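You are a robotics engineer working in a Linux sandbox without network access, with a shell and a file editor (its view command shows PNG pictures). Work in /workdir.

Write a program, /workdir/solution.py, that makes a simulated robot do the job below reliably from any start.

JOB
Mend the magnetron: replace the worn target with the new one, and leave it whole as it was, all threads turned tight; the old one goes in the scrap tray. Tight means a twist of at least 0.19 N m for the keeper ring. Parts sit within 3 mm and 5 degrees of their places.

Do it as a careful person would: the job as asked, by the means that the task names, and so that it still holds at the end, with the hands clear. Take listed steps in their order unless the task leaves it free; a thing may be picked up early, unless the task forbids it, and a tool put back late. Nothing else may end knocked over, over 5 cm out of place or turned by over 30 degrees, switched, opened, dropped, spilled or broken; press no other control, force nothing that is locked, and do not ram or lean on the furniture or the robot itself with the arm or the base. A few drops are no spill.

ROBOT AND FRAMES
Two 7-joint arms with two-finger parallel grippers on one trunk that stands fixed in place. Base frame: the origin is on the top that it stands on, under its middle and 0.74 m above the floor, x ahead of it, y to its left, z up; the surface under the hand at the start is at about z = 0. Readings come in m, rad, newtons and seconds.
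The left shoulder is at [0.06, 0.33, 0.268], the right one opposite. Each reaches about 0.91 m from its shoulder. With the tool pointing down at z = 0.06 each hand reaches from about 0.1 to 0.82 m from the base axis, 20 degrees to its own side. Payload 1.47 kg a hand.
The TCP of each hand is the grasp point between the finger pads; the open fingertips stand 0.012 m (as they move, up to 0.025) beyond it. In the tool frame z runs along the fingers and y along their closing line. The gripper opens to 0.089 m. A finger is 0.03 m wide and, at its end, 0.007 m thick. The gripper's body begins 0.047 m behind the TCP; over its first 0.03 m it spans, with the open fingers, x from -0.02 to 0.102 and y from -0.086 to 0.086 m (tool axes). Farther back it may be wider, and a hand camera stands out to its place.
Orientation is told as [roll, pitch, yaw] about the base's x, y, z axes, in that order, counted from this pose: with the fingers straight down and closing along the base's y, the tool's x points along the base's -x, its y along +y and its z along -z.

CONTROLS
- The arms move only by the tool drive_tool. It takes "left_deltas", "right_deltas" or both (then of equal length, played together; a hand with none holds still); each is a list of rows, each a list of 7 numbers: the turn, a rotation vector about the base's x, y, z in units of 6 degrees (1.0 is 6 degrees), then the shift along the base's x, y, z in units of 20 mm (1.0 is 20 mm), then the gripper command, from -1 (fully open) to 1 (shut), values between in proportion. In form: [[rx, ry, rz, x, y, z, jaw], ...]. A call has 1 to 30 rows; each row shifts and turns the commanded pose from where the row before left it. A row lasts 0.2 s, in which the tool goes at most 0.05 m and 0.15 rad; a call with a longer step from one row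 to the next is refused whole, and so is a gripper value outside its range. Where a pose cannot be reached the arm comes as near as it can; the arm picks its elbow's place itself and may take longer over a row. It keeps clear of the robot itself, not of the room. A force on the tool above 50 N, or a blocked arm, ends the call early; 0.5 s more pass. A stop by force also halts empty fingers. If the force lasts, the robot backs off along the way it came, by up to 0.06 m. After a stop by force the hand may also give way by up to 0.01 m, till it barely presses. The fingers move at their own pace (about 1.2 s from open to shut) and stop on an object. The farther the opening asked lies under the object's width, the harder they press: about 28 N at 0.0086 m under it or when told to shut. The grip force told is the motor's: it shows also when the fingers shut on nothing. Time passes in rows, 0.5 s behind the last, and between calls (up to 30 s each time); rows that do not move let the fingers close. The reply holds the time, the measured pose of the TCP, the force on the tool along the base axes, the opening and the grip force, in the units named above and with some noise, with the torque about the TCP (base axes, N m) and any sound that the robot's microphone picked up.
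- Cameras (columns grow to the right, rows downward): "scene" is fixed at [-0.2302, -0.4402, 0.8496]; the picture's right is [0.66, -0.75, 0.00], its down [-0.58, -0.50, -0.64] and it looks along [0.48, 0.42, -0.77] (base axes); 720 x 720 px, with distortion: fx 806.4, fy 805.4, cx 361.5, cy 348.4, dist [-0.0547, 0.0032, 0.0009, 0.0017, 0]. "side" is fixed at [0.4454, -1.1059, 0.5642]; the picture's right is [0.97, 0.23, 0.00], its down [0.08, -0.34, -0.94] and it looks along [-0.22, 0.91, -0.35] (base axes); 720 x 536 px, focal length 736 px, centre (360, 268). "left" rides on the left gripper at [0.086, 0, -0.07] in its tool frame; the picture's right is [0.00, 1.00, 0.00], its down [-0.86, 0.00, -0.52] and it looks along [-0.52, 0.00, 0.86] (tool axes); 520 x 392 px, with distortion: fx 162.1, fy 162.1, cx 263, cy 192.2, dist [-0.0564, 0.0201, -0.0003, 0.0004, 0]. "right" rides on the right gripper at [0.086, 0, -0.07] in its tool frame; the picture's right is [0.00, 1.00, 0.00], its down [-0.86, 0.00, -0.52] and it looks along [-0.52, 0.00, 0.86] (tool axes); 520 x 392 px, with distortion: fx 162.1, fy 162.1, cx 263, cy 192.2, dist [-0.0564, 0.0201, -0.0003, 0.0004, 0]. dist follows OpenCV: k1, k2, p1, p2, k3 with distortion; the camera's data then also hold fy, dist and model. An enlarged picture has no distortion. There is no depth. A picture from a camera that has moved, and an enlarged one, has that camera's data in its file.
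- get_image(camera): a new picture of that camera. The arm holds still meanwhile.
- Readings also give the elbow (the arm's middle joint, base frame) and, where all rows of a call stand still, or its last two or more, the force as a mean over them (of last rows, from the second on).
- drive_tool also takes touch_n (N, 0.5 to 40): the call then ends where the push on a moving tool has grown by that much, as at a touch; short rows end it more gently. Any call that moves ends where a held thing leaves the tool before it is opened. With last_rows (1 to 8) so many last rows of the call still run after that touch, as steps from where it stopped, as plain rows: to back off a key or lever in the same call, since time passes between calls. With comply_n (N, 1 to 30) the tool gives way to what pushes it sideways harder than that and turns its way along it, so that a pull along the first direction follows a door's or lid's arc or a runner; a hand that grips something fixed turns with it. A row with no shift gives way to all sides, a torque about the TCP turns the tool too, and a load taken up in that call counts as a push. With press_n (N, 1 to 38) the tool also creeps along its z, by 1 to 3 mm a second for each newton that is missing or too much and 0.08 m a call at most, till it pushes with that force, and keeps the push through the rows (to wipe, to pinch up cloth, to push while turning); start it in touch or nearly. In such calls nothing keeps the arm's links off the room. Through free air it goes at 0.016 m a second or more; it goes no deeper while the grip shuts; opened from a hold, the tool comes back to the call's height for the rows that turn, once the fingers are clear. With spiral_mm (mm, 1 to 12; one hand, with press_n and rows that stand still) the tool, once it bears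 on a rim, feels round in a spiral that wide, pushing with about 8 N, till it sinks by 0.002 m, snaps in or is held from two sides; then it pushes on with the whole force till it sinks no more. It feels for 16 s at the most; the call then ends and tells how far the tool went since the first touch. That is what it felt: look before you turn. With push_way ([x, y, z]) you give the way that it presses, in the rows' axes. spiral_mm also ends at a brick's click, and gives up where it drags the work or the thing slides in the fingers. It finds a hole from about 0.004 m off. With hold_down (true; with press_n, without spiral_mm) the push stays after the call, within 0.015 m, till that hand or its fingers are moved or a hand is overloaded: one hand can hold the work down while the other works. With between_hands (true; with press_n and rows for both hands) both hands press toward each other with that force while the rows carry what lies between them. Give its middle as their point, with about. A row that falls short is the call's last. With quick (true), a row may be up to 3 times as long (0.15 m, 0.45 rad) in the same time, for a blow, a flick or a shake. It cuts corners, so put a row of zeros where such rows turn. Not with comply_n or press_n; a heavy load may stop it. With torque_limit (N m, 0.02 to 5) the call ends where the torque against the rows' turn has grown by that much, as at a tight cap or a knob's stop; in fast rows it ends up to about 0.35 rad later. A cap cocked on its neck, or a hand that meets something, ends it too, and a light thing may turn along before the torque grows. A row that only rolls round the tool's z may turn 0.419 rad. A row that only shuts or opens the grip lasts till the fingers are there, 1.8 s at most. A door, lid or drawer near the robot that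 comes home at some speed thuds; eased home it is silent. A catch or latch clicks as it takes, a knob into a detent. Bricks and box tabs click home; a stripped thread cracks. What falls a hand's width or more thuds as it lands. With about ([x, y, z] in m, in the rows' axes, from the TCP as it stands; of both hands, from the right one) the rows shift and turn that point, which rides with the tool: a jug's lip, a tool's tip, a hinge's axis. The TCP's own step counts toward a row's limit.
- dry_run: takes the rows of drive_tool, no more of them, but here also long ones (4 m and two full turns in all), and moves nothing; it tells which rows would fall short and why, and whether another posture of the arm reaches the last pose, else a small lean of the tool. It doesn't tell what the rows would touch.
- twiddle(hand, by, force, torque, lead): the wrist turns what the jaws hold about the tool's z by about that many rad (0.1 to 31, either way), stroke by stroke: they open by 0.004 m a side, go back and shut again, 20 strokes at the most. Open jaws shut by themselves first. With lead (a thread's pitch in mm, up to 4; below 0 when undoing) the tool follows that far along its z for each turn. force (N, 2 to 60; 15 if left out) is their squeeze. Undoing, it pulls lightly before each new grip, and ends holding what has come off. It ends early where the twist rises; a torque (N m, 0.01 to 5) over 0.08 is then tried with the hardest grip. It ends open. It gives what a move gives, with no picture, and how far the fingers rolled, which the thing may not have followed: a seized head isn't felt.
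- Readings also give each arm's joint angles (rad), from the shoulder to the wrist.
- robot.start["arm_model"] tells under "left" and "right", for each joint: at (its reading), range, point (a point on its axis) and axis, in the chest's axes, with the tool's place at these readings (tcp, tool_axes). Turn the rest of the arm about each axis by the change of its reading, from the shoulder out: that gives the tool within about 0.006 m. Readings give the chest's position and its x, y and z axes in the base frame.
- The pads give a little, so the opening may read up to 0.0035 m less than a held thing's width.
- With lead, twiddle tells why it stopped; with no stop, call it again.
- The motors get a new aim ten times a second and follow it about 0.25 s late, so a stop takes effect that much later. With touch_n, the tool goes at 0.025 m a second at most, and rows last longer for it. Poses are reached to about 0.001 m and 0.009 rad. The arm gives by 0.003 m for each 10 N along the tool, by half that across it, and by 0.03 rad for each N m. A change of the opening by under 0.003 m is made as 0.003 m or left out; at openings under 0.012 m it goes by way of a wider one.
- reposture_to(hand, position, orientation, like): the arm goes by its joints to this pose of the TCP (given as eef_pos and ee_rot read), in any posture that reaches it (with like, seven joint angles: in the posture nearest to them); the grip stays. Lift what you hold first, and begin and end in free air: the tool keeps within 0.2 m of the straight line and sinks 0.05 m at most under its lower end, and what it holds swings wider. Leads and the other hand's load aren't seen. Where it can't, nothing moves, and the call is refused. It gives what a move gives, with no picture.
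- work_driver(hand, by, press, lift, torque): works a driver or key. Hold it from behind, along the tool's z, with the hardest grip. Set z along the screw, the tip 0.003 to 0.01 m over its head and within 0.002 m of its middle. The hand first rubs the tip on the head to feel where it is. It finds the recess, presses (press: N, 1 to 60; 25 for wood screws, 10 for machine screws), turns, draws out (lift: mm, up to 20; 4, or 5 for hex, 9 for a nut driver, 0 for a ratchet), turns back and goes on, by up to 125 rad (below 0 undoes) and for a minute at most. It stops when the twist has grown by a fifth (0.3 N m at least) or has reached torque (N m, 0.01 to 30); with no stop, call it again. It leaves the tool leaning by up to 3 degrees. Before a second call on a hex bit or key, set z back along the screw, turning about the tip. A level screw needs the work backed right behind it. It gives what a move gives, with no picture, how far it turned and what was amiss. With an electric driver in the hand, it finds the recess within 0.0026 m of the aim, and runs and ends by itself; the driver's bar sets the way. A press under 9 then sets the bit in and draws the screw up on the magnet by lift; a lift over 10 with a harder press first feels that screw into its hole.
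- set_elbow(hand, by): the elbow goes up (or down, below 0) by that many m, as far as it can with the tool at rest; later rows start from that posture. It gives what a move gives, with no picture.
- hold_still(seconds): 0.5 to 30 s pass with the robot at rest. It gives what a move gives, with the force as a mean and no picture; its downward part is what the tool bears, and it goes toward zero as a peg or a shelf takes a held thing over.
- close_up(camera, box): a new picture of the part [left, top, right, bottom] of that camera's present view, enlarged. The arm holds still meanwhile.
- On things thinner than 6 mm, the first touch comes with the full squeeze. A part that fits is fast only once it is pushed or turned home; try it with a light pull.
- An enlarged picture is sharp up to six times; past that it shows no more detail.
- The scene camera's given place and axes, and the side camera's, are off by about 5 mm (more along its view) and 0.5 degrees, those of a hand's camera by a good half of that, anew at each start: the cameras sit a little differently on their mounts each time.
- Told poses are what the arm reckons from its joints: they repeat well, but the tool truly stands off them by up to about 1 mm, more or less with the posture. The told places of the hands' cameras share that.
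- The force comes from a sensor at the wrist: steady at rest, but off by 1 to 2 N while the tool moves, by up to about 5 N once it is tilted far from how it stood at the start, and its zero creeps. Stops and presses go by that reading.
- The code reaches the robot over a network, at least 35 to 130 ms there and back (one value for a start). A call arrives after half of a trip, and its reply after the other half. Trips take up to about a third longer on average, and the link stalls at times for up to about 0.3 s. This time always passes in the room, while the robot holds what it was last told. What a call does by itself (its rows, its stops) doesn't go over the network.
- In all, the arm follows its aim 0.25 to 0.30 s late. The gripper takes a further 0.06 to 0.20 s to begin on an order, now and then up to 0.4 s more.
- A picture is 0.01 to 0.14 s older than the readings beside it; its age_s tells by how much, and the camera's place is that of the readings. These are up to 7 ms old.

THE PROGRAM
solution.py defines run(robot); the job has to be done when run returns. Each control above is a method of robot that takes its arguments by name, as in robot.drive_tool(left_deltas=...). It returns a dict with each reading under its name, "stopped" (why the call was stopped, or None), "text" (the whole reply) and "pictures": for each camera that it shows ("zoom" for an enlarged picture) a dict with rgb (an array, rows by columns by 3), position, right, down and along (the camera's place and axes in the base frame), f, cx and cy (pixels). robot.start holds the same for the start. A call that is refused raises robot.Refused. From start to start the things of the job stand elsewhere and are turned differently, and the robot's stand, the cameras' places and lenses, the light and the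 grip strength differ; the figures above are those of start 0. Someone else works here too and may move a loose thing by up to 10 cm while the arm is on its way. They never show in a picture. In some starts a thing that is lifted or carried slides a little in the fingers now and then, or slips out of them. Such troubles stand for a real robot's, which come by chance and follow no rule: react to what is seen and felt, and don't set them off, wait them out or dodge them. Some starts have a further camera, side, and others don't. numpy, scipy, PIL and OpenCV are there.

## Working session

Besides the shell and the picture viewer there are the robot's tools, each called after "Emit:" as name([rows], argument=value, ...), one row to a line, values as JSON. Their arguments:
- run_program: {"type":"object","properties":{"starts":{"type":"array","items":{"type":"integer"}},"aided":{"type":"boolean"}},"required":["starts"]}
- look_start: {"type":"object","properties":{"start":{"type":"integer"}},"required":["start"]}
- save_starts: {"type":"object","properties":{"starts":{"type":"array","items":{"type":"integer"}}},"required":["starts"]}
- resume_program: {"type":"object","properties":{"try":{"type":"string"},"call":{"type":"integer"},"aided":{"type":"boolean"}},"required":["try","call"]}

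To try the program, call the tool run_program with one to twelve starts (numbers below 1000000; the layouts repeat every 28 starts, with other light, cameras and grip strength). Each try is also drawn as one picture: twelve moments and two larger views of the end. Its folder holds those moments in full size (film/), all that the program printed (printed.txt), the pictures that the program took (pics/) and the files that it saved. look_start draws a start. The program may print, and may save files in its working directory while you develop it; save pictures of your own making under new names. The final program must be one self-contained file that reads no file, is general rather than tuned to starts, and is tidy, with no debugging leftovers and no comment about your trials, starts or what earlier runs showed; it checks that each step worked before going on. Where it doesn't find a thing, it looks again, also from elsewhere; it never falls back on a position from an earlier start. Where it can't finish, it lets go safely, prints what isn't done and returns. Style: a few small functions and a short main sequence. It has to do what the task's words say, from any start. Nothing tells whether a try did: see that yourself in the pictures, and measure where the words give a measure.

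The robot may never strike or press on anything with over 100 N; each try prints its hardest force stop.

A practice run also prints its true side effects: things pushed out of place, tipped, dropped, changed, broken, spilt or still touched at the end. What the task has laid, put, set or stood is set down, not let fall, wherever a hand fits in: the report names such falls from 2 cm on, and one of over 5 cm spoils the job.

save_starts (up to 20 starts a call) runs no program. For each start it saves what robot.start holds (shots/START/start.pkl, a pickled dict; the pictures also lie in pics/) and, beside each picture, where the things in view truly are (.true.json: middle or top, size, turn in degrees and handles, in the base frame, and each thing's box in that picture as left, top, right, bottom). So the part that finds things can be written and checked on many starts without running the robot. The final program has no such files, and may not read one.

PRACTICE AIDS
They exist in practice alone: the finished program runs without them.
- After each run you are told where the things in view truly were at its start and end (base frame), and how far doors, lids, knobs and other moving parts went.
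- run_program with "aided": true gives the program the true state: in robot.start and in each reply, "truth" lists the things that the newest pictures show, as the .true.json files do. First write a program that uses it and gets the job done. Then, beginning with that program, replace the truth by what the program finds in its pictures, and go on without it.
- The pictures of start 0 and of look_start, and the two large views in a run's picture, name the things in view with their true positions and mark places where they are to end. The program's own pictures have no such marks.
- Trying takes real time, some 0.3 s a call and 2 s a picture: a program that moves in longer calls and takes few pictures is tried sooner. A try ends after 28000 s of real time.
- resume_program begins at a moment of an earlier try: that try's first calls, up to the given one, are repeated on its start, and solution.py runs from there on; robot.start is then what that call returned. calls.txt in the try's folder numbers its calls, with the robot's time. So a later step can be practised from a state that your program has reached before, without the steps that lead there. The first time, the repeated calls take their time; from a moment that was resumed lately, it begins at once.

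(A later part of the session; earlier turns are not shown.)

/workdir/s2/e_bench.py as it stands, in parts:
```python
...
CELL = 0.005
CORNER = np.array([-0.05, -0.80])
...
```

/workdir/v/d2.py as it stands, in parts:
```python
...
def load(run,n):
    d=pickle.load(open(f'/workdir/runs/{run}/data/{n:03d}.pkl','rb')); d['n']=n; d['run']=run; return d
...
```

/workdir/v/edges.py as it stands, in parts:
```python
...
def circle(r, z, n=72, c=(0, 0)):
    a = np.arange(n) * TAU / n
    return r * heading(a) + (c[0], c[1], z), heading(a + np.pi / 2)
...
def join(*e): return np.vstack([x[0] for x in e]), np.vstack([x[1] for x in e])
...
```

```bash
cd /workdir && cat s2/h_handle.py s2/i_steps.py s2/z_dev.py; cat build2.sh ed.py
```

```text
# --------------------------------------------------------------------- handling

LEANS = (0, 0.08, -0.08, 0.16, -0.16, 0.3, -0.3, 0.45, -0.45, 0.75, 1.1)    # a positive one lifts the camera
CARRY_HEIGHT = 0.033


def righting_lean(part, hold):
    """The lean of the tool at which a part held like this is upright."""
    x, y, z = hold.axes[:, 2] * (-1 if part.either_way_up and hold.axes[2, 2] > 0 else 1)
    return np.array([-y, np.arctan2(x, -z), 0])


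def crowding(pose, width, relief):
    """A cost for how near the hand comes to other things; infinite if more than the fingers would touch."""
    body = pose.frame.place(hand_body(width))
    if relief.gap(body) < 0.003:
        return np.inf
    return (min(0.5, 30 * lack(0.01, relief.gap(body, roomy=True)))
            + min(0.1, 10 * lack(0, relief.gap(pose.frame.place(fingers(width)), roomy=True))))


def grasp_option(hand, part, relief, side, lean, shift):
    """The cost and pose of a grasp across the part's side direction, as deep as the surroundings allow."""
    closing, axis = part.frame.axes @ heading(side), part.frame.axes[:, 2]
    if abs(closing[2]) > 0.25:
        return np.inf, None
    down = unit(closing * closing[2] - UP)
    axes = np.column_stack([np.cross(closing, down), closing, down]) @ rotation([0, lean, 0])
    along, half, tip = abs(axis @ axes[:, 2]), part.middle[2], tip_length(part.width)
    waist, reach = part.frame.place(half * UP), part.reach + 0.008 * (1 - along)
    frame = Frame(waist + axes @ [shift, 0, reach - tip], axes)
    frame = frame.nudged(UP * lack(-0.0005, relief.gap(frame.place(fingers(part.width)))))
    x, _, z = frame.local(waist)
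    overlap = tip - z + half * along
    if abs(x) > 0.013 or overlap < 0.002:
        return np.inf, None
    pose, righting = hand.stance(frame), righting_lean(part, part.frame.seen_from(frame))[1]
    cost = (2 * lack(1, overlap / (reach + half * along)) + abs(lean) + 2 * abs(closing[2]) + 30 * abs(x)
            + 0.5 * abs(righting) + 4 * abs(righting - np.clip(righting, min(LEANS), max(LEANS)))
            + 0.1 * abs(wrap(side - (side if part.grip_side is None else part.grip_side))))
    return cost + crowding(pose, part.width, relief), pose


def approach(hand, bench, part):
    """Hover over the part, looking for it if need be. Returns the pose in which to grasp it."""
    for _ in range(4):
        if part.lost:
            find(hand, bench, part)
        relief, options = bench.relief(part), []
        for grasp in product(around(36 if part.round else 2), LEANS, (0, 0.006, -0.006, 0.011, -0.011)):
            cost, pose = grasp_option(hand, part, relief, *grasp)
            if np.isfinite(cost):
                options.append((cost, pose.shifted(0.03 * UP), [pose], grasp))
        hand.opening = part.width + PLAY
        *_, grasp = hand.go_to_best(options, bench.relief())
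        before, frame = part.frame, see(hand, part, part.frame)
        if frame is None:
            part.lost = True
            continue
        part.put_at(frame)
        cost, pose = grasp_option(hand, part, relief, *grasp)
        if np.isfinite(cost) and frame.seen_from(before).tilt < 0.1 and hand.aim.angle_to(pose) < 0.3:
            part.grip_side = grasp[0]
            return pose
    raise Mishap("it does not show clearly")


def close_on(hand, bench, part, pose):
    """Go down round the part and shut the fingers on it."""
    hand.move(pose.at(hand.aim.position[2]))
    hand.settle(pose.position)
    if hand.feel_down(pose.position[2], 0.02, 4) < 0.003:
        hand.grip(0)
        if hand.grips(part):
            return
        hand.grip(part.width + PLAY)
    hand.rise(bench.relief())
    part.grip_side = (part.grip_side or 0) + 1.0
    raise Mishap("the fingers did not get round it")


def check_hold(hand):
    """See how the part now sits in the fingers."""
    frame = see(hand, hand.load, hand.pose.frame @ hand.hold)
    if not hand.grips(hand.load):
        raise Mishap("it slipped out of the fingers")
    if frame is not None:
        hand.hold = frame.seen_from(hand.pose.frame)


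def pick(hand, bench, part):
    """Take the part and lift it straight out of where it sits."""
    close_on(hand, bench, part, approach(hand, bench, part))
    hand.load, hand.hold, hand.sounds = part, part.frame.seen_from(hand.pose.frame), ""
    outline = hand.pose.frame.place(hand.outline())
    rise = max(0.013 - bench.relief(part).gap(outline, roomy=True), CARRY_HEIGHT - outline[:, 2].min())
    hand.move(hand.aim.shifted(rise * UP), 0.02)
    check_hold(hand)


def placing_pose(hand, place, yaw, relief):
    """The pose in which the held part, as upright as the hand can lean, or else the fingertips come to rest."""
    part = hand.load
    lean = np.clip(righting_lean(part, hand.hold), [-0.3, min(LEANS), 0], [0.3, max(LEANS), 0])
    tool = Pose(np.zeros(3), yaw, lean).frame
    held = tool @ hand.hold
    foot = at_height(held.place(part.middle), held.place(part.shape.points)[:, 2].min())
    tool = tool.nudged(at_height(place.place(part.middle), place.position[2]) - foot)
    return hand.stance(tool.nudged(UP * lack(0, relief.gap(tool.place(fingers(part.width))))))


def matching_yaw(hand, place):
    """The yaw of the tool at which the held part is turned like the place."""
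    return hand.pose.yaw + wrap(place.turn - (hand.pose.frame @ hand.hold).turn)


def put(hand, bench, places, keyed=False):
    """Carry the held part to one of the places, lower it there by feel and let go."""
    part, relief, options = hand.load, bench.relief(hand.load), []
    for (rank, place), turn in product(enumerate(places), [0.0] if keyed else wrap(around(36))):
        pose = placing_pose(hand, place, matching_yaw(hand, place) + turn, relief)
        cost = 0.3 * rank + 0.1 * abs(turn) + crowding(pose, part.width, relief)
        if np.isfinite(cost):
            options.append((cost, pose.shifted(lack(CARRY_HEIGHT, place.position[2]) * UP), [pose], place))
    *_, place = hand.go_to_best(options, relief)
    check_hold(hand)
    pose = placing_pose(hand, place, matching_yaw(hand, place) if keyed else hand.aim.yaw, relief)
    hand.move(pose.at(hand.aim.position[2]), 0.03)
    hand.settle(pose.position)
    above = hand.aim
    hand.feel_down(pose.position[2] - 0.003, 0.01, 4)
    if hand.position[2] > pose.position[2] + 0.005 and place is part.seat:
        hand.drive([hand.aim] * 2, press_n=8, spiral_mm=3, push_way=[0, 0, -1])
    if hand.position[2] > pose.position[2] + 0.005:
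        hand.move(above, 0.02)
        bench.free &= apart(GRID, place.place(part.middle)) > part.radius
        raise Mishap("it does not go down")
    release(hand, bench)


def release(hand, bench):
    """Open the fingers, draw them up and see where the part is."""
    part, expected = hand.load, hand.pose.frame @ hand.hold
    hand.grip(part.width + PLAY)
    part.put_at(expected)
    hand.rise(bench.relief())
    frame = see(hand, part, expected)
    part.frame, part.lost = frame or expected, frame is None


def park(hand, bench):
    part = hand.load
    part.frame = hand.pose.frame @ hand.hold
    put(hand, bench, bench.parking(part, hand.shoulder))


def empty_hand(hand, bench):
    """Set down what is still in the fingers, or note that it is gone."""
    part = hand.load
    if part:
        hand.rest()
        hand.rest()
        if hand.grips(part):
            return park(hand, bench)
        part.frame, part.lost = hand.pose.frame @ hand.hold, True
        hand.grip(part.width + PLAY)
        hand.rise(bench.relief())


# ------------------------------------------------------------------- the thread

PITCH = 0.001
TIGHT = 0.30            # N m


def loosening_stroke(hand, sweep):
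    """Turn the ring out by one stroke. Returns True if it then follows a light pull."""
    hand.move(hand.aim.shifted(0, sweep), turn_speed=1.0)
    hand.rest()
    down, force = hand.aim, hand.reading("ft_force")[2]
    hand.move(down.shifted(0.003 * UP), 0.01)
    hand.rest()
    free = hand.reading("ft_force")[2] > min(force, 0) - 2.5 and hand.reading("ft_force")[2] > -3.5
    hand.move(down, 0.01)
    return free


def tightening_stroke(hand, sweep):
    """Turn the ring in by one stroke. Returns True once it has taken the full twist."""
    hand.move(hand.aim.shifted(-0.001 * UP))
    hand.rest()
    zero = hand.reading("torque")[2]
    if hand.move(hand.aim.shifted(0, sweep), turn_speed=0.8, torque_limit=0.2):
        return False
    twists = []
    while len(twists) < 12 and max(twists, default=0) < TIGHT:
        hand.move(hand.aim.shifted(0, -0.04))
        hand.rest()
        twists.append(hand.reading("torque")[2] - zero)
    return max(twists) > 0.8 * TIGHT


def turn_ring(hand, bench, ring, way, stroke):
    """Turn the ring (way 1 undoes it) stroke by stroke, in the widest sweep for which the hand has room."""
    grasp = Pose(ring.frame.place((ring.middle[2] - ring.reach + tip_length(ring.width)) * UP), 0.0)
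    relief, options = bench.relief(ring), []
    for half, yaw in product((0.96, 0.7, 0.45), hand.easy_yaw(grasp.position) + steps(2, 0.2)):
        poses = [grasp.shifted(0, yaw + way * turn) for turn in np.linspace(-half, half, 9)]
        cost = max(crowding(pose, ring.width, relief) for pose in poses) - 2 * half
        if np.isfinite(cost):
            options.append((cost, poses[0].shifted(0.03 * UP), poses, 2 * way * half))
    hand.opening = ring.width + PLAY
    _, _, (first, *_), sweep = hand.go_to_best(options, bench.relief())
    close_on(hand, bench, ring, first)
    start = hand.aim
    for _ in range(int(6 * TAU / abs(sweep))):
        finished = stroke(hand, sweep)
        hand.grip(ring.width + PLAY)
        lead = PITCH * sweep / TAU * UP
        start, ring.frame = start.shifted(lead), ring.frame.nudged(lead)
        if finished:
            return hand.rise(bench.relief())
        hand.move(hand.aim.at(start.position[2]))
        hand.move(start, turn_speed=2.0)
        hand.grip(0)
        if not hand.grips(ring):
            break
    hand.grip(ring.width + PLAY)
    hand.rise(bench.relief())
    raise Mishap("its thread does not run")


def loosen(hand, bench, ring):
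    if ring.screwed:
        if ring.lost:
            find(hand, bench, ring)
        if ring.is_seat(ring.frame):
            turn_ring(hand, bench, ring, 1, loosening_stroke)
        ring.screwed = False


# ---------------------------------------------------------------------- the job

def confirm_seated(hand, part, height=0.0015):
    """Look whether the part sits level in its seat, no higher than this."""
    frame = see(hand, part, part.frame)
    part.frame, part.lost = frame or part.frame, frame is None
    off = part.frame.seen_from(part.seat)
    if (part.lost or np.linalg.norm(off.position[:2]) > 0.002 or off.position[2] > height or off.tilt > 0.05
            or not part.round and abs(off.turn) > 0.06):
        raise Mishap("it does not sit in its place")


def take_off(hand, bench, part):
    loosen(hand, bench, part)
    pick(hand, bench, part)
    park(hand, bench)
    if part.lost:
        find(hand, bench, part)
    if apart(part.centre, bench.magnetron.frame.position) < 0.1:
        raise Mishap("it is still on the magnetron")


def locate_tray(hand, bench):
    frame = examine(hand, bench, bench.tray, bench.tray.frame)
    if frame is None:
        return find(hand, bench, bench.tray)
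    bench.tray.put_at(frame)


def scrap(hand, bench, part):
    locate_tray(hand, bench)
    try:
        pick(hand, bench, part)
    except Mishap:
        if hand.load is None and bench.in_tray(part):
            return
        raise
    shifts = [np.zeros(3), *(0.018 * heading(around(4)))]
    put(hand, bench, [Frame(bench.tray.frame.place(shift + TRAY_FLOOR * UP)) for shift in shifts])
    if part.lost:
        find(hand, bench, part)
    locate_tray(hand, bench)
    if not bench.in_tray(part):
        raise Mishap("it is not in the tray")


def fit(hand, bench, part, height=0.0015):
    pick(hand, bench, part)
    if np.linalg.norm(righting_lean(part, hand.hold)) > 0.35:
        raise Mishap("it has to be set upright first")
    put(hand, bench, [part.seat], keyed=not part.round)
    confirm_seated(hand, part, height)


def screw_on(hand, bench, ring):
    loosen(hand, bench, ring)
    fit(hand, bench, ring, height=0.005)
    ring.screwed = True
    turn_ring(hand, bench, ring, -1, tightening_stroke)
    confirm_seated(hand, ring)


def press_on(hand, bench, part):
    """Fit the part, then push on it from above until it snaps home."""
    fit(hand, bench, part, height=0.005)
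    above = Pose(at_height(part.seat.position, hand.aim.position[2]), hand.aim.yaw)
    hand.move(above)
    hand.feel_down(part.seat.position[2] + part.push_at + tip_length(0.03), 0.025, 4)
    hand.grip(0)
    for _ in range(16):
        if "snap" in hand.sounds or hand.reading("ft_force")[2] > 36:
            break
        hand.move(hand.aim.shifted(-0.002 * UP), 0.005)
    home = "snap" in hand.sounds or hand.reading("ft_force")[2] > 30
    hand.move(hand.aim.at(hand.position[2]), 0.02)
    hand.grip(part.width + PLAY)
    hand.move(above, 0.05)
    part.frame = part.seat
    confirm_seated(hand, part)
    if not home:
        raise Mishap("it did not snap home")


def persist(hand, bench, step, part):
    """Do a step, beginning anew with an empty hand after each mishap."""
    for _ in range(8):
        try:
            empty_hand(hand, bench)
            return step(hand, bench, part)
        except Mishap as mishap:
            print(f"{part.name}: {mishap}")
    raise Failure(f"the {part.name} went wrong too often")


def withdraw(hand, bench):
    """Set down what the hand still holds, and lift it clear."""
    try:
        empty_hand(hand, bench)
    except Mishap:
        if hand.load:
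            width, hand.load = hand.load.width, None
            hand.feel_down(0.0, 0.015, 4)
            hand.grip(width + PLAY)
    hand.move(hand.aim.at(max(hand.aim.position[2], 0.26)))


def run(robot):
    hand, bench = Hand(robot, "left"), Bench()
    shutter, chimney, shield, ring, worn, new = bench.parts
    todo = [(take_off, shutter), (take_off, chimney), (take_off, shield), (take_off, ring), (scrap, worn),
            (fit, new), (screw_on, ring), (press_on, shield), (fit, chimney), (press_on, shutter)]
    try:
        stand_aside(Hand(robot, "right"), bench)
        survey(hand, bench)
        while todo:
            persist(hand, bench, *todo[0])
            todo.pop(0)
        print("The magnetron is mended.")
    except (Failure, Mishap, robot.Refused) as failure:
        print(f"Stopped: {failure}. Not done:",
              "; ".join(f"{step.__name__.replace('_', ' ')} the {part.name}" for step, part in todo))
    withdraw(hand, bench)


# ---- development aids (not in the final program)
import os, pickle, functools, traceback, time as _time
_LOG = open('log.txt', 'w'); _S = dict(n=0, tag=[], truth={}, call=0)
np.set_printoptions(suppress=True, linewidth=200)
def _log(*a): print(*a, file=_LOG, flush=True)
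def _fmt(f):
    return None if f is None else f"[{' '.join(f'{1000*v:.1f}' for v in f.position)}] tilt {np.degrees(f.tilt):.1f} turn {np.degrees(f.turn):.1f}"
class _Proxy:
    def __init__(self, robot): self._r = robot; self.start = robot.start; self.Refused = robot.Refused
    def __getattr__(self, name):
        def call(**kw):
            _S['call'] += 1
            try: r = getattr(self._r, name)(**kw)
            except self.Refused as e: _log('   REFUSED', name, e); raise
            opts = ' '.join(f'{k}={v}' for k, v in kw.items() if not k.endswith('deltas'))
            rows = next((len(v) for k, v in kw.items() if k.endswith('deltas')), '')
            h = 'right' if 'right_deltas' in kw or kw.get('hand') == 'right' else 'left'
            if name == 'dry_run':
                if 'every row is in reach' not in r['text']: _log('   dry', r['text'][:160].replace('\n', ' '))
            elif name in ('get_image', 'close_up'):
                _S['n'] += 1; os.makedirs('data', exist_ok=True)
                for t in r.get('truth') or []: _S['truth'][t['name']] = t
                pickle.dump(dict(picture=list(r['pictures'].values())[0], truth=r.get('truth'), tag=' '.join(_S['tag']), mount_error=_S['hand'].mount_error, pose=_S['hand'].pose.frame.position), open(f"data/{_S['n']:03d}.pkl", 'wb'))
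                _log(f"   #{_S['call']} pic {_S['n']}")
            else:
                extra = [l for l in r['text'].split('\n') if not l.startswith(('clock', 'left_', 'right_', 'chest', 'left joints', 'right joints', 'stops so far'))]
                _log(f"   #{_S['call']} {r['clock']} {name[:5]} {rows} p={r[h+'_eef_pos']} r={r[h+'_ee_rot']} F={r[h+'_ft_force']} T={r[h+'_torque']} w={r[h+'_width']} g={r[h+'_finger_force']}", opts, ' | '.join(extra)[:260])
            return r
        return call
def _wrap(name):
    f = globals()[name]
    @functools.wraps(f)
    def g(*a, **k):
        things = [x.name for x in a if isinstance(x, Thing)]
        for x in a:
            if isinstance(x, Hand) and x.name == 'left': _S['hand'] = x
            if isinstance(x, Bench): _S['bench'] = x
        _S['tag'].append(' '.join([name] + things * (len(_S['tag']) == 0 or name in ('find',))))
        _log('==', ' > '.join(_S['tag']), *[_fmt(x) for x in a if isinstance(x, Frame)])
        try:
            r = f(*a, **k)
            if name in ('examine', 'calibrate'): _log('->', name, _fmt(r), 'mount', np.round(1000 * _S['hand'].mount_error, 1))
            if name == 'survey': pickle.dump(dict(free=a[1].free, clutter=a[1].clutter, frames={t.name: (t.frame.position, t.frame.axes) for t in a[1].others(None)}), open('bench.pkl', 'wb'))
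            return r
        except (Mishap, Failure) as e: _log('!!', name, type(e).__name__, e); raise
        finally: _S['tag'].pop()
    globals()[name] = g
for _n in 'survey find examine calibrate overview approach close_on check_hold pick put release park empty_hand turn_ring confirm_seated take_off scrap fit screw_on press_on withdraw'.split(): _wrap(_n)
_measure = measure
def measure(thing, guess, views):
    f, s = _measure(thing, guess, views); t = _S['truth'].get(thing.name.replace(' on its stand', ''))
    d = ' '.join(f'{1000*v:.1f}' for v in f.position - guess.position)
    _log(f'measure {thing.name}: {_fmt(f)} s={s:.2f} d=({d})', '' if not t else f"| true {t['centre']} z{t['foot_top_z']} yaw {t['yaw']} tilt {t['tilt']}")
    return f, s
_match = match_edges
def match_edges(layout, spread, reaches):
    x, s = _match(layout, spread, reaches)
    if len(spread) == 10: _log('calibration', np.round(1000 * x, 1), round(s, 2))
    return x, s
_best = Hand.go_to_best
def _go(self, options, relief):
    o = _best(self, options, relief); p = o[2][0] if o[2] else o[1]
    _log(f'chose cost {o[0]:.2f} strain {self.strain(p):.2f} of {len(options)} at {np.round(p.position, 4)} yaw {p.yaw:.2f} lean {np.round(p.lean, 2)}', *[np.round(x, 3) for x in o[3:] if not isinstance(x, Frame)])
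    return o
Hand.go_to_best = _go
_run = run
def run(robot):
    try: _run(_Proxy(robot))
    except Exception: _log(traceback.format_exc()); print(traceback.format_exc()[-1200:])
    _log('cpu', _time.process_time())
# build2.sh [dev]
cd /workdir; cat s2/[a-i]_*.py > solution.py; [ "$1" = dev ] && cat s2/z_dev.py >> solution.py; [ -n "$2" ] && cat "$2" >> solution.py; python -m py_compile solution.py; wc -l solution.py
def sub(path, old, new, count=1):
    s=open('/workdir/s2/'+path).read()
    assert s.count(old)>=1, (path, old)
    assert count!=1 or s.count(old)==1, (path, old, s.count(old))
    open('/workdir/s2/'+path,'w').write(s.replace(old,new))
```

```bash
cd /workdir && grep -n "press_on ground shield" runs/017_start9/log.txt | head -20; awk '/== press_on ground shield/{f=1} f{print; n++} n>75{exit}' runs/017_start9/log.txt | cut -c1-260
```

```text
568:== press_on ground shield
569:== press_on ground shield > fit
570:== press_on ground shield > fit > pick
571:== press_on ground shield > fit > pick > approach
576:== press_on ground shield > fit > pick > close_on
585:== press_on ground shield > fit > pick > check_hold
588:== press_on ground shield > fit > put
591:== press_on ground shield > fit > put > check_hold
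597:== press_on ground shield > fit > put > release
602:== press_on ground shield > fit > confirm_seated
625:== press_on ground shield > confirm_seated
631:== press_on ground shield
632:== press_on ground shield > fit
633:== press_on ground shield > fit > pick
634:== press_on ground shield > fit > pick > approach
635:== press_on ground shield > fit > pick > approach > find ground shield
698:== press_on ground shield > fit > pick > approach > find ground shield > overview
756:== press_on ground shield > fit > pick > approach > find ground shield > overview
814:== press_on ground shield > fit > pick > approach > find ground shield > overview
== press_on ground shield
== press_on ground shield > fit
== press_on ground shield > fit > pick
== press_on ground shield > fit > pick > approach
   #408 610.3 drive 17 p=[0.3354, -0.1605, 0.0949] r=[0.001, 0.0, 2.451] F=[-0.4, -0.3, -0.1] T=[0.01, -0.07, 0.01] w=0.0699 g=0.1  
chose cost 0.00 strain 0.01 of 1885 at [ 0.3356 -0.1604  0.0438] yaw 2.44 lean [ 0. -0. -0.] [4.014 0.    0.   ]
   #409 pic 52
measure ground shield: [335.9 -160.6 -0.4] tilt 0.1 turn -0.1 s=0.87 d=(0.3 -0.2 0.1) | true [0.335, -0.161, 0.025] z[0.0, 0.05] yaw -90.0 tilt 0
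== press_on ground shield > fit > pick > close_on
   #410 611.3 drive 1 p=[0.3354, -0.1601, 0.0947] r=[0.001, 0.0, 2.451] F=[-0.3, -0.2, -0.5] T=[0.01, -0.06, 0.0] w=0.0699 g=0.0  
   #411 612.3 drive 2 p=[0.3362, -0.161, 0.0942] r=[0.001, 0.0, 2.451] F=[0.0, -0.3, -0.3] T=[0.02, -0.02, 0.0] w=0.0699 g=0.0  
   #412 613.4 drive 2 p=[0.3362, -0.161, 0.0943] r=[0.001, 0.0, 2.451] F=[-0.1, -0.3, -0.5] T=[0.02, -0.04, 0.0] w=0.0699 g=0.1  
   #413 614.4 drive 2 p=[0.3353, -0.1603, 0.0946] r=[0.001, 0.0, 2.451] F=[-0.2, -0.3, -0.3] T=[0.02, -0.05, 0.01] w=0.0699 g=0.0  
   #414 615.4 drive 2 p=[0.3361, -0.1612, 0.0944] r=[0.001, 0.0, 2.451] F=[-0.3, -0.3, -0.5] T=[0.04, -0.07, 0.01] w=0.0699 g=0.1  
   #415 618.6 drive 13 p=[0.3356, -0.1603, 0.0439] r=[0.001, 0.0, 2.449] F=[-0.1, -0.2, -0.2] T=[0.02, -0.03, 0.01] w=0.0699 g=0.0 touch_n=4 
   #416 620.6 drive 2 p=[0.3355, -0.1604, 0.0441] r=[0.001, 0.0, 2.451] F=[0.2, -0.7, -0.3] T=[-0.04, -0.05, 0.03] w=0.0588 g=27.4  
   #417 623.1 drive 9 p=[0.3366, -0.1602, 0.0767] r=[0.003, 0.002, 2.451] F=[-0.2, -0.1, -3.0] T=[-0.01, -0.05, 0.0] w=0.0588 g=28.3  
== press_on ground shield > fit > pick > check_hold
   #418 pic 53
measure ground shield: [336.7 -160.5 32.7] tilt 0.1 turn -0.1 s=0.90 d=(-0.2 0.1 0.5) | true [0.336, -0.161, 0.058] z[0.033, 0.083] yaw -90.0 tilt 0
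== press_on ground shield > fit > put
   #420 627.4 drive 17 p=[0.2603, 0.1306, 0.1461] r=[0.003, -0.004, 2.458] F=[0.0, -0.4, -2.9] T=[0.04, -0.02, 0.01] w=0.0588 g=28.0  
chose cost 0.10 strain 0.00 of 26 at [0.2601 0.1304 0.076 ] yaw 2.45 lean [-0. -0.  0.]
== press_on ground shield > fit > put > check_hold
   #421 pic 54
measure ground shield: [259.8 131.0 101.6] tilt 0.2 turn 0.3 s=0.92 d=(-0.4 0.5 -0.5) | true [0.259, 0.131, 0.127] z[0.102, 0.152] yaw -90.0 tilt 0
   #422 628.6 drive 1 p=[0.2605, 0.1298, 0.1465] r=[0.003, -0.004, 2.458] F=[-0.2, 0.0, -2.8] T=[-0.01, -0.05, 0.01] w=0.0588 g=27.7  
   #423 635.2 drive 30 p=[0.2605, 0.1297, 0.0869] r=[0.003, -0.006, 2.458] F=[-0.2, -0.2, -2.5] T=[0.01, -0.04, 0.01] w=0.0588 g=27.4 touch_n=4 
   #424 637.4 drive 7 p=[0.2603, 0.1302, 0.0777] r=[0.003, -0.006, 2.458] F=[-0.1, 0.1, -2.5] T=[-0.02, -0.03, 0.02] w=0.0588 g=27.3 touch_n=4 stopped in row 7 (left hand): the force on the tool changed by as much as was asked; the commanded pose now lies on t
== press_on ground shield > fit > put > release
   #425 638.8 drive 2 p=[0.2604, 0.1301, 0.0777] r=[0.003, -0.006, 2.458] F=[-0.1, 0.0, -0.4] T=[-0.01, -0.02, 0.02] w=0.0696 g=0.0  
   #426 640.5 drive 5 p=[0.2606, 0.1299, 0.1279] r=[0.003, -0.006, 2.458] F=[-0.2, -0.4, -0.6] T=[0.05, -0.05, 0.01] w=0.0696 g=0.1  
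   #427 pic 55
measure ground shield: [260.6 130.2 32.8] tilt 0.3 turn 0.3 s=0.79 d=(0.8 -0.5 -0.4) | true [0.26, 0.13, 0.058] z[0.033, 0.083] yaw -90.0 tilt 0
== press_on ground shield > fit > confirm_seated
   #428 pic 56
measure ground shield: [260.6 130.2 32.9] tilt 0.3 turn 0.3 s=0.79 d=(0.0 -0.0 0.1) | true [0.26, 0.13, 0.058] z[0.033, 0.083] yaw -90.0 tilt 0
   #429 641.7 drive 1 p=[0.2605, 0.1299, 0.1279] r=[0.003, -0.006, 2.458] F=[-0.1, -0.2, -0.6] T=[0.02, -0.05, 0.01] w=0.0696 g=0.0  
   #430 643.3 drive 5 p=[0.2604, 0.1306, 0.1039] r=[0.003, -0.006, 2.458] F=[-0.2, 0.1, -0.5] T=[-0.02, -0.03, 0.01] w=0.0696 g=0.1 touch_n=4 
   #431 645.7 drive 2 p=[0.2603, 0.1303, 0.1035] r=[0.002, 0.0, 2.461] F=[-0.1, 0.0, -0.3] T=[-0.02, -0.04, 0.02] w=0.0 g=21.0  
   #432 646.7 drive 2 p=[0.2601, 0.1302, 0.1014] r=[0.002, -0.002, 2.461] F=[-0.4, -0.2, -0.2] T=[0.01, -0.07, 0.03] w=0.0 g=20.8  
   #433 647.8 drive 2 p=[0.2602, 0.1305, 0.1004] r=[0.002, 0.0, 2.461] F=[-0.4, 0.0, -0.2] T=[-0.01, -0.09, 0.01] w=0.0 g=21.1  
   #434 648.8 drive 2 p=[0.2603, 0.1302, 0.0978] r=[0.002, 0.0, 2.461] F=[0.0, -0.4, -0.5] T=[0.04, -0.01, 0.0] w=0.0 g=20.7  
   #435 649.8 drive 2 p=[0.2604, 0.1301, 0.0962] r=[0.002, 0.0, 2.461] F=[-0.2, 0.0, -0.4] T=[-0.02, -0.06, 0.02] w=0.0 g=21.1  
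   #436 650.8 drive 2 p=[0.26, 0.1308, 0.0936] r=[0.002, -0.002, 2.461] F=[-0.2, -0.2, -0.6] T=[0.02, -0.05, 0.02] w=0.0 g=21.5  
   #437 651.9 drive 2 p=[0.2602, 0.1303, 0.0914] r=[0.002, 0.0, 2.461] F=[0.0, -0.2, -0.1] T=[0.02, -0.02, 0.01] w=0.0 g=21.1  
   #438 652.9 drive 2 p=[0.2602, 0.1303, 0.0906] r=[0.002, 0.0, 2.461] F=[-1.0, 0.6, 2.3] T=[0.02, -0.05, 0.01] w=0.0 g=21.9  
   #439 653.9 drive 2 p=[0.2603, 0.1303, 0.0905] r=[0.002, -0.002, 2.461] F=[-3.3, 2.9, 8.5] T=[0.04, -0.01, 0.02] w=0.0 g=21.8  
   #440 654.9 drive 2 p=[0.2603, 0.1302, 0.0905] r=[0.002, -0.002, 2.461] F=[-5.4, 4.8, 13.8] T=[0.08, 0.01, 0.02] w=0.0 g=21.6  
   #441 656.0 drive 2 p=[0.2603, 0.1302, 0.0905] r=[0.002, -0.002, 2.461] F=[-7.4, 6.7, 19.3] T=[0.13, 0.04, 0.01] w=0.0 g=22.0  
   #442 657.0 drive 2 p=[0.2603, 0.1302, 0.0905] r=[0.002, -0.002, 2.461] F=[-9.1, 8.4, 24.4] T=[0.17, 0.08, 0.02] w=0.0 g=22.4  
   #443 658.2 drive 2 p=[0.2603, 0.1302, 0.0905] r=[0.002, -0.002, 2.461] F=[-10.1, 9.5, 27.4] T=[0.19, 0.1, 0.02] w=0.0 g=22.2  
   #444 659.2 drive 2 p=[0.2603, 0.1302, 0.0904] r=[0.002, -0.002, 2.461] F=[-12.1, 11.5, 32.7] T=[0.21, 0.12, 0.02] w=0.0 g=22.4  
   #445 660.2 drive 2 p=[0.2603, 0.1302, 0.0904] r=[0.002, -0.002, 2.461] F=[-14.0, 13.3, 38.2] T=[0.26, 0.17, 0.03] w=0.0 g=22.3  
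   #446 661.7 drive 4 p=[0.2603, 0.1303, 0.0905] r=[0.002, 0.0, 2.461] F=[-1.4, 1.0, 3.3] T=[0.03, -0.06, 0.01] w=0.0 g=22.2  
   #447 667.5 drive 2 p=[0.2598, 0.1305, 0.0897] r=[0.002, -0.003, 2.461] F=[-0.5, 0.2, -2.5] T=[-0.05, -0.1, 0.0] w=0.0341 g=0.0  
   #448 668.9 drive 4 p=[0.2598, 0.1303, 0.1271] r=[0.002, -0.003, 2.461] F=[-0.1, 0.0, -2.8] T=[-0.03, -0.04, 0.0] w=0.0341 g=0.1  
== press_on ground shield > confirm_seated
   #449 pic 57
measure ground shield: [260.5 129.5 26.3] tilt 0.0 turn -0.1 s=0.18 d=(0.3 -0.7 -5.7) | true [0.26, 0.13, 0.096] z[0.071, 0.122] yaw -90.0 tilt 0
!! confirm_seated Mishap it does not sit in its place
!! press_on Mishap it does not sit in its place
== empty_hand
== press_on ground shield
== press_on ground shield > fit
== press_on ground shield > fit > pick
== press_on ground shield > fit > pick > approach
== press_on ground shield > fit > pick > approach > find ground shield
   #451 676.4 drive 8 p=[0.2599, 0.1303, 0.1667] r=[0.003, -0.002, -3.013] F=[-0.3, 0.1, -2.2] T=[-0.02, -0.06, 0.01] w=0.0345 g=0.1  
chose cost 0.00 strain 0.02 of 143 at [0.2602 0.1302 0.1672] yaw 3.26 lean [0. 0. 0.]
   #452 pic 58
   #454 680.2 drive 15 p=[0.2599, 0.1301, 0.1658] r=[0.002, -0.003, 1.464] F=[-0.2, 0.2, -2.7] T=[-0.04, -0.05, 0.02] w=0.0348 g=0.1  
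chose cost 0.00 strain 0.02 of 143 at [0.2602 0.1302 0.1672] yaw 1.46 lean [0. 0. 0.]
   #455 pic 59
measure ground shield: [262.9 128.4 29.1] tilt 0.0 turn -0.1 s=0.17 d=(2.7 -1.8 -2.9) | true [0.26, 0.13, 0.136] z[0.11, 0.161] yaw -146.0 tilt 0
measure ground shield: [276.8 103.4 91.9] tilt 45.8 turn 0.0 s=0.16 d=(4.1 3.8 2.5) | true [0.26, 0.13, 0.136] z[0.11, 0.161] yaw -146.0 tilt 0
```

```bash
cd /workdir && awk '/== press_on ground shield > fit > confirm_seated/{f=1} f{print; n++} n>32{exit}' runs/017_start7/log.txt | cut -c1-260; grep -n "def press" -A32 src/solution_aided.py | head -120
```

```text
== press_on ground shield > fit > confirm_seated
   #422 pic 51
measure ground shield: [210.3 -120.6 33.2] tilt 0.2 turn 0.3 s=0.78 d=(0.0 0.0 -0.0) | true [0.21, -0.12, 0.058] z[0.033, 0.083] yaw -89.0 tilt 0
   #423 624.5 drive 1 p=[0.2114, -0.1205, 0.1284] r=[0.005, -0.002, 1.936] F=[-0.1, -0.3, -0.4] T=[0.04, 0.02, -0.01] w=0.0696 g=0.0  
   #424 626.2 drive 5 p=[0.2096, -0.1201, 0.104] r=[0.005, -0.003, 1.936] F=[-0.2, -0.1, -0.3] T=[0.01, 0.0, -0.01] w=0.0696 g=0.1 touch_n=4 
   #425 628.9 drive 2 p=[0.21, -0.1205, 0.1045] r=[0.0, 0.002, 1.941] F=[-0.2, -0.2, -0.5] T=[0.01, 0.0, -0.01] w=0.0 g=22.3  
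   #426 629.9 drive 2 p=[0.2103, -0.1206, 0.1021] r=[0.0, 0.0, 1.941] F=[-0.1, -0.1, -0.2] T=[0.01, 0.0, -0.01] w=0.0 g=22.2  
   #427 631.0 drive 2 p=[0.2104, -0.1209, 0.0999] r=[0.0, 0.002, 1.941] F=[0.1, -0.2, -0.2] T=[0.01, 0.05, 0.0] w=0.0 g=22.3  
   #428 632.0 drive 2 p=[0.2104, -0.1209, 0.0981] r=[0.0, 0.0, 1.941] F=[-0.2, -0.3, -0.1] T=[0.04, 0.0, -0.01] w=0.0 g=22.6  
   #429 633.1 drive 2 p=[0.2105, -0.1209, 0.0969] r=[0.0, 0.0, 1.941] F=[-0.2, -0.3, 0.0] T=[0.04, 0.01, -0.01] w=0.0 g=22.6  
   #430 634.1 drive 2 p=[0.2103, -0.1207, 0.0947] r=[0.0, 0.002, 1.941] F=[-0.1, -0.2, 0.0] T=[0.03, 0.02, 0.0] w=0.0 g=22.8  
   #431 635.2 drive 2 p=[0.2103, -0.1206, 0.0923] r=[0.0, 0.0, 1.941] F=[0.2, -0.2, -0.3] T=[0.02, 0.05, -0.01] w=0.0 g=22.8  
   #432 636.3 drive 2 p=[0.2098, -0.1207, 0.091] r=[0.0, 0.0, 1.941] F=[-1.2, 0.7, 1.6] T=[0.07, 0.02, 0.0] w=0.0 g=22.2  
   #433 637.4 drive 2 p=[0.21, -0.1208, 0.0906] r=[0.0, 0.0, 1.941] F=[-1.2, 1.9, 4.9] T=[0.09, 0.06, 0.0] w=0.0 g=21.9  
   #434 638.4 drive 2 p=[0.21, -0.1208, 0.0906] r=[0.0, 0.0, 1.941] F=[-2.8, 2.7, 9.0] T=[0.16, 0.1, 0.03] w=0.0 g=22.4  
   #435 639.4 drive 2 p=[0.21, -0.1208, 0.0906] r=[-0.002, 0.0, 1.941] F=[-2.8, 6.6, 14.1] T=[0.19, 0.09, 0.0] w=0.0 g=22.4  
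   #436 640.5 drive 2 p=[0.21, -0.1208, 0.0905] r=[0.0, 0.0, 1.941] F=[-4.4, 7.5, 18.0] T=[0.24, 0.12, 0.03] w=0.0 g=21.6  
   #437 641.6 drive 2 p=[0.21, -0.1208, 0.0905] r=[-0.002, 0.0, 1.941] F=[-5.1, 9.8, 22.5] T=[0.28, 0.15, 0.04] w=0.0 g=22.6  
   #438 642.6 drive 2 p=[0.21, -0.1209, 0.0905] r=[-0.002, 0.0, 1.941] F=[-5.9, 12.1, 27.1] T=[0.33, 0.15, 0.04] w=0.0 g=22.5  
   #439 643.6 drive 2 p=[0.21, -0.1209, 0.0905] r=[-0.002, 0.0, 1.941] F=[-6.4, 14.5, 31.6] T=[0.37, 0.2, 0.05] w=0.0 g=21.9  
   #440 644.7 drive 2 p=[0.21, -0.1209, 0.0905] r=[-0.003, 0.0, 1.941] F=[-7.2, 16.7, 36.1] T=[0.43, 0.2, 0.06] w=0.0 g=22.3  
   #441 646.1 drive 4 p=[0.2099, -0.1207, 0.0906] r=[0.0, 0.0, 1.941] F=[-0.6, -0.1, 0.6] T=[0.06, 0.05, -0.02] w=0.0 g=22.1  
   #442 648.6 drive 2 p=[0.2106, -0.1203, 0.0903] r=[0.0, -0.002, 1.939] F=[0.0, -0.1, -0.2] T=[0.01, 0.02, -0.01] w=0.0804 g=0.4  
   #443 650.1 drive 4 p=[0.2107, -0.1204, 0.1281] r=[-0.002, 0.002, 1.939] F=[0.0, -0.4, -0.5] T=[0.04, 0.02, -0.02] w=0.0701 g=0.0  
== press_on ground shield > confirm_seated
   #444 pic 52
measure ground shield: [210.2 -120.7 33.1] tilt 0.0 turn -0.3 s=0.79 d=(-0.5 -0.2 0.7) | true [0.21, -0.12, 0.058] z[0.033, 0.083] yaw -92.0 tilt 0
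== empty_hand
== fit chimney
== fit chimney > pick
== fit chimney > pick > approach
   #446 654.6 drive 10 p=[0.0696, -0.15, 0.0685] r=[-0.002, -0.002, 1.906] F=[-0.2, -0.5, -0.4] T=[0.06, -0.01, -0.01] w=0.0631 g=0.1  
   #447 655.9 set_e  p=[0.0698, -0.1499, 0.0686] r=[-0.002, -0.002, 1.906] F=[-0.3, -0.4, -0.4] T=[0.04, -0.01, -0.02] w=0.0631 g=0.2 hand=left by=0.3 left hand out of reach, approached as far as the arm can: row 1
```

```bash
cd /workdir; ls runs | tail -30
```

```text
013_start16
013_start2
013_start5
013_start8
014_start0
014_start1
014_start2
014_start3
014_start4
014_start5
015_start0
015_start1
015_start10
015_start2
015_start3
015_start8
016_start0
016_start11
016_start16
016_start2
016_start21
016_start23
016_start26
016_start5
016_start6
016_start7
016_start8
016_start9
017_start7
017_start9
```

```bash
cd /workdir && grep -n -i "neck\|push\|snap" src/solution_aided.py | head -30; grep -n -i "snap" runs/016_start7/log.txt runs/016_start9/log.txt | cut -c1-300
```

```text
648:                self.see(part, 'before push')
655:                    if hand.heard('snap') or hand.reading('ft_force')[2] > 36: breakgrep: runs/016_start7/log.txt: No such file or directory
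grep: runs/016_start9/log.txt: No such file or directory
```

```bash
cd /workdir && sed -n 635,680p src/solution_aided.py; ls runs/016_start7; grep -n -i -B12 -A3 "snap" runs/016_start7/printed.txt | cut -c1-220 | head -70
```

```text
        print('short of seat', round(1000 * (hand.position[2] - bottom), 1), hand.force())
        return seat

    def fit(self, part):
        hand = self.hand
        def step():
            seat = self.offer(part, self.view_yaw)
            self.held(part, 'touched down')
            hand.grip(part.width + 0.016)
            part.place, part.fitted = seat, True
            top = part.seat + part.height
            hand.move(hand.aim.at(top + 0.02 + 0.025))
            if part in (self.shutter, self.shield):
                self.see(part, 'before push')
                if part is self.shield:
                    hand.move(Pose(at_height(seat, top - 0.004 + tip_length(0.045)), hand.aim.yaw), 0.05); hand.grip(0)
                else:
                    hand.grip(0); hand.feel_down(top + tip_length(0) - 0.002, 0.02)
                for k in range(12):
                    hand.move(hand.aim.shifted(-0.002 * UP), 0.005)
                    if hand.heard('snap') or hand.reading('ft_force')[2] > 36: break
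                hand.move(hand.aim.at(hand.position[2]), 0.02)
                hand.grip(part.width + 0.016)
                hand.move(hand.aim.at(top + 0.045), 0.05)
            self.see(part, 'fitted')
        self.retrying(part, step)

    def screw_on(self):
        hand, ring = self.hand, self.ring
        self.retrying(ring, lambda: self.offer(ring, self.work_yaw + 0.96))
        self.held(ring, 'touched down')
        hand.move(hand.aim.shifted(-0.0005 * UP))
        for stroke in range(16):
            start = hand.aim
            done = not hand.move(start.shifted(-0.0003 * UP, -1.92), turn_speed=1.0, torque_limit=0.3)
            if done:
                for k in range(12):
                    hand.move(hand.aim.shifted(0, -0.04), turn_speed=0.1); hand.force(); print('torque', hand.reading('torque'))
                    if hand.reading('torque')[2] < -0.33: break
            hand.grip(ring.width + 0.011)
            if done: break
            hand.move(hand.aim.shifted(0, 1.92), turn_speed=2.0)
            hand.grip(0)
        print('STROKES', stroke + 1)
        ring.place, ring.fitted = at_height(self.centre, ring.seat), True
        hand.move(hand.aim.shifted(0.035 * UP)); hand.move(Pose(hand.aim.position, self.view_yaw))
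calls.txt
data
film
film.png
free.png
pics
printed.txt
solution.py
384-== touched down ground shield (pic 55)
385-truth ground shield [ 0.21  -0.12   0.034] 90 tilt 0 off [ 0.1  0.1 -0.2] True
386-   456.9 l p=[0.2103, -0.1196, 0.0798] r=[0.002, 0.0, 2.08] F=[-0.3, 0.0, -0.6] T=[-0.01, -0.02, 0.0] w=0.0744 g=0.0 
387-   458.2 l p=[0.2099, -0.1191, 0.1273] r=[0.002, 0.002, 2.08] F=[0.1, -0.3, -0.3] T=[0.04, 0.05, -0.01] w=0.0744 g=0.2 
388-== before push ground shield (pic 56)
389-truth ground shield [ 0.21  -0.12   0.033] 90 tilt 0 off [0. 0. 1.] True
390-   459.6 l p=[0.2096, -0.1199, 0.1009] r=[0.002, 0.0, 2.08] F=[-0.3, -0.1, -0.1] T=[0.01, -0.02, 0.0] w=0.0744 g=0.0 
391-   461.8 l p=[0.2097, -0.1199, 0.101] r=[0.002, 0.0, 2.08] F=[-0.3, -0.1, 0.0] T=[0.0, -0.01, 0.01] w=0.0449 g=27.4 
392-   462.8 l p=[0.2098, -0.1202, 0.101] r=[0.002, 0.0, 2.08] F=[-0.6, 1.5, 4.2] T=[0.03, 0.0, 0.01] w=0.0449 g=27.5 
393-   463.9 l p=[0.2099, -0.1204, 0.1009] r=[0.0, 0.0, 2.08] F=[-1.7, 4.3, 8.9] T=[0.09, 0.0, 0.04] w=0.0449 g=27.3 
394-   464.9 l p=[0.2102, -0.1207, 0.1008] r=[0.0, 0.0, 2.082] F=[-2.0, 5.0, 10.6] T=[0.12, -0.01, 0.04] w=0.0449 g=28.0 
395-   465.9 l p=[0.2102, -0.1211, 0.1003] r=[-0.001, 0.003, 2.084] F=[-1.4, 5.7, 13.6] T=[0.12, -0.05, 0.09] w=0.0449 g=27.9 
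396:   467.0 l p=[0.2105, -0.1205, 0.0987] r=[0.0, 0.002, 2.084] F=[-1.5, 6.5, 14.6] T=[0.18, 0.07, -0.05] w=0.0449 g=27.6 heard: snap
397-   468.1 l p=[0.2105, -0.1204, 0.0987] r=[0.0, 0.002, 2.084] F=[1.3, -2.0, -0.4] T=[0.02, -0.04, 0.02] w=0.0449 g=27.6 
398-   469.7 l p=[0.2094, -0.1198, 0.0986] r=[0.0, 0.002, 2.084] F=[-0.1, -0.1, -0.5] T=[0.0, 0.01, 0.0] w=0.0744 g=0.1 
399-   471.0 l p=[0.2095, -0.1199, 0.1269] r=[0.0, 0.002, 2.086] F=[-0.3, -0.1, -0.3] T=[0.0, -0.03, 0.0] w=0.0744 g=0.1 
--
458-== touched down shutter (pic 70)
459-truth shutter [ 0.2097 -0.1865  0.102 ] 91 tilt 1 off [-0.4 -0.4 -0.7] True
460-   530.8 l p=[0.2088, -0.1861, 0.146] r=[0.0, -0.002, -3.117] F=[0.0, 0.1, -0.3] T=[-0.02, 0.04, 0.0] w=0.0379 g=0.1 
461-   531.8 l p=[0.2087, -0.1854, 0.176] r=[0.0, -0.002, -3.117] F=[-0.2, -0.2, -0.5] T=[0.02, 0.0, -0.01] w=0.0379 g=0.1 
462-== before push shutter (pic 71)
463-truth shutter [ 0.2097 -0.1855  0.101 ] 91 tilt 2 off [-0.3  0.5  0. ] True
464-   533.6 l p=[0.2088, -0.1855, 0.176] r=[0.0, -0.002, -3.117] F=[-0.1, -0.1, -0.4] T=[0.01, 0.02, -0.01] w=0.0 g=23.0 
465-   535.7 l p=[0.2089, -0.1867, 0.1567] r=[0.0, -0.002, -3.117] F=[-0.1, 0.1, 0.6] T=[0.03, 0.0, 0.0] w=0.0 g=22.9 touch_n=3.0 stopped in row 6 (left hand): the force on the tool changed by as much as was asked; the c
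466-   536.8 l p=[0.2087, -0.1867, 0.1566] r=[0.002, 0.0, -3.117] F=[0.2, 0.5, 3.4] T=[0.04, 0.02, 0.01] w=0.0 g=22.1 
467-   537.8 l p=[0.2087, -0.1867, 0.1566] r=[0.003, 0.002, -3.115] F=[0.6, 1.5, 6.7] T=[0.06, 0.01, -0.01] w=0.0 g=21.9 
468-   538.9 l p=[0.2087, -0.1869, 0.1565] r=[0.003, 0.002, -3.117] F=[0.2, 3.2, 10.2] T=[0.14, 0.03, -0.01] w=0.0 g=21.9 
469-   539.9 l p=[0.2087, -0.1871, 0.1564] r=[0.003, 0.002, -3.117] F=[-0.3, 4.8, 13.6] T=[0.21, 0.04, -0.02] w=0.0 g=22.5 
470:   541.0 l p=[0.2088, -0.1871, 0.1553] r=[0.003, 0.002, -3.117] F=[-1.6, 5.8, 17.3] T=[0.25, 0.08, 0.0] w=0.0 g=22.7 heard: snap
471-   542.2 l p=[0.2088, -0.1863, 0.1552] r=[0.0, -0.002, -3.117] F=[0.3, -0.3, 0.6] T=[0.02, 0.02, -0.02] w=0.0 g=21.8 
472-   543.9 l p=[0.2085, -0.1859, 0.1549] r=[0.0, -0.002, -3.117] F=[0.0, -0.1, -0.3] T=[0.01, 0.02, 0.0] w=0.0379 g=0.1 
473-   545.1 l p=[0.2085, -0.1858, 0.1759] r=[0.002, -0.002, -3.117] F=[-0.1, -0.2, -0.4] T=[0.02, 0.02, 0.0] w=0.0379 g=0.1 
```

```bash
cd /workdir && cat > v/benchmap.py <<'EOF'
import sys,pickle,re,numpy as np,cv2
sys.path.insert(0,'/workdir')
ns={}
exec(''.join(open(f'/workdir/s2/{n}').read() for n in ['a_head.py','b_shapes.py','c_sight.py','d_things.py','e_bench.py']),ns)
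globals().update(ns)
ims=[]
for run in sys.argv[1:]:
    b=pickle.load(open(f'/workdir/runs/{run}/bench.pkl','rb'))
    im=np.zeros(b['free'].shape+(3,),np.uint8); im[b['free']]=(200,140,60); c=b['clutter']
    im[...,2]=np.where(c>0,60+c/0.27*195,im[...,2])
    im=cv2.resize(im,None,fx=4,fy=4,interpolation=cv2.INTER_NEAREST)
    def px(p): q=(np.array(p[:2])-CORNER)/CELL*4+2; return int(q[1]),int(q[0])
    for n,(p,a) in b['frames'].items(): cv2.circle(im,px(p),6,(255,255,255),1)
    for l in open(f'/workdir/runs/{run}/log.txt'):
        m=re.match(r'measure ([a-z ]+): \[(\S+) (\S+) (\S+)\].* s=(\S+)',l)
        if m and float(m[5])>0.55 and abs(float(m[4]))<3: cv2.circle(im,px((float(m[2])/1000,float(m[3])/1000)),20,(0,255,0),1)
    cv2.circle(im,px((0.06,0.33)),8,(0,255,255),-1)
    ims.append(im[::-1,::-1])
cv2.imwrite('/workdir/my/bm.png',np.vstack(ims))
EOF
python v/benchmap.py 017_start9 017_start7
```

```text
(no output)
```

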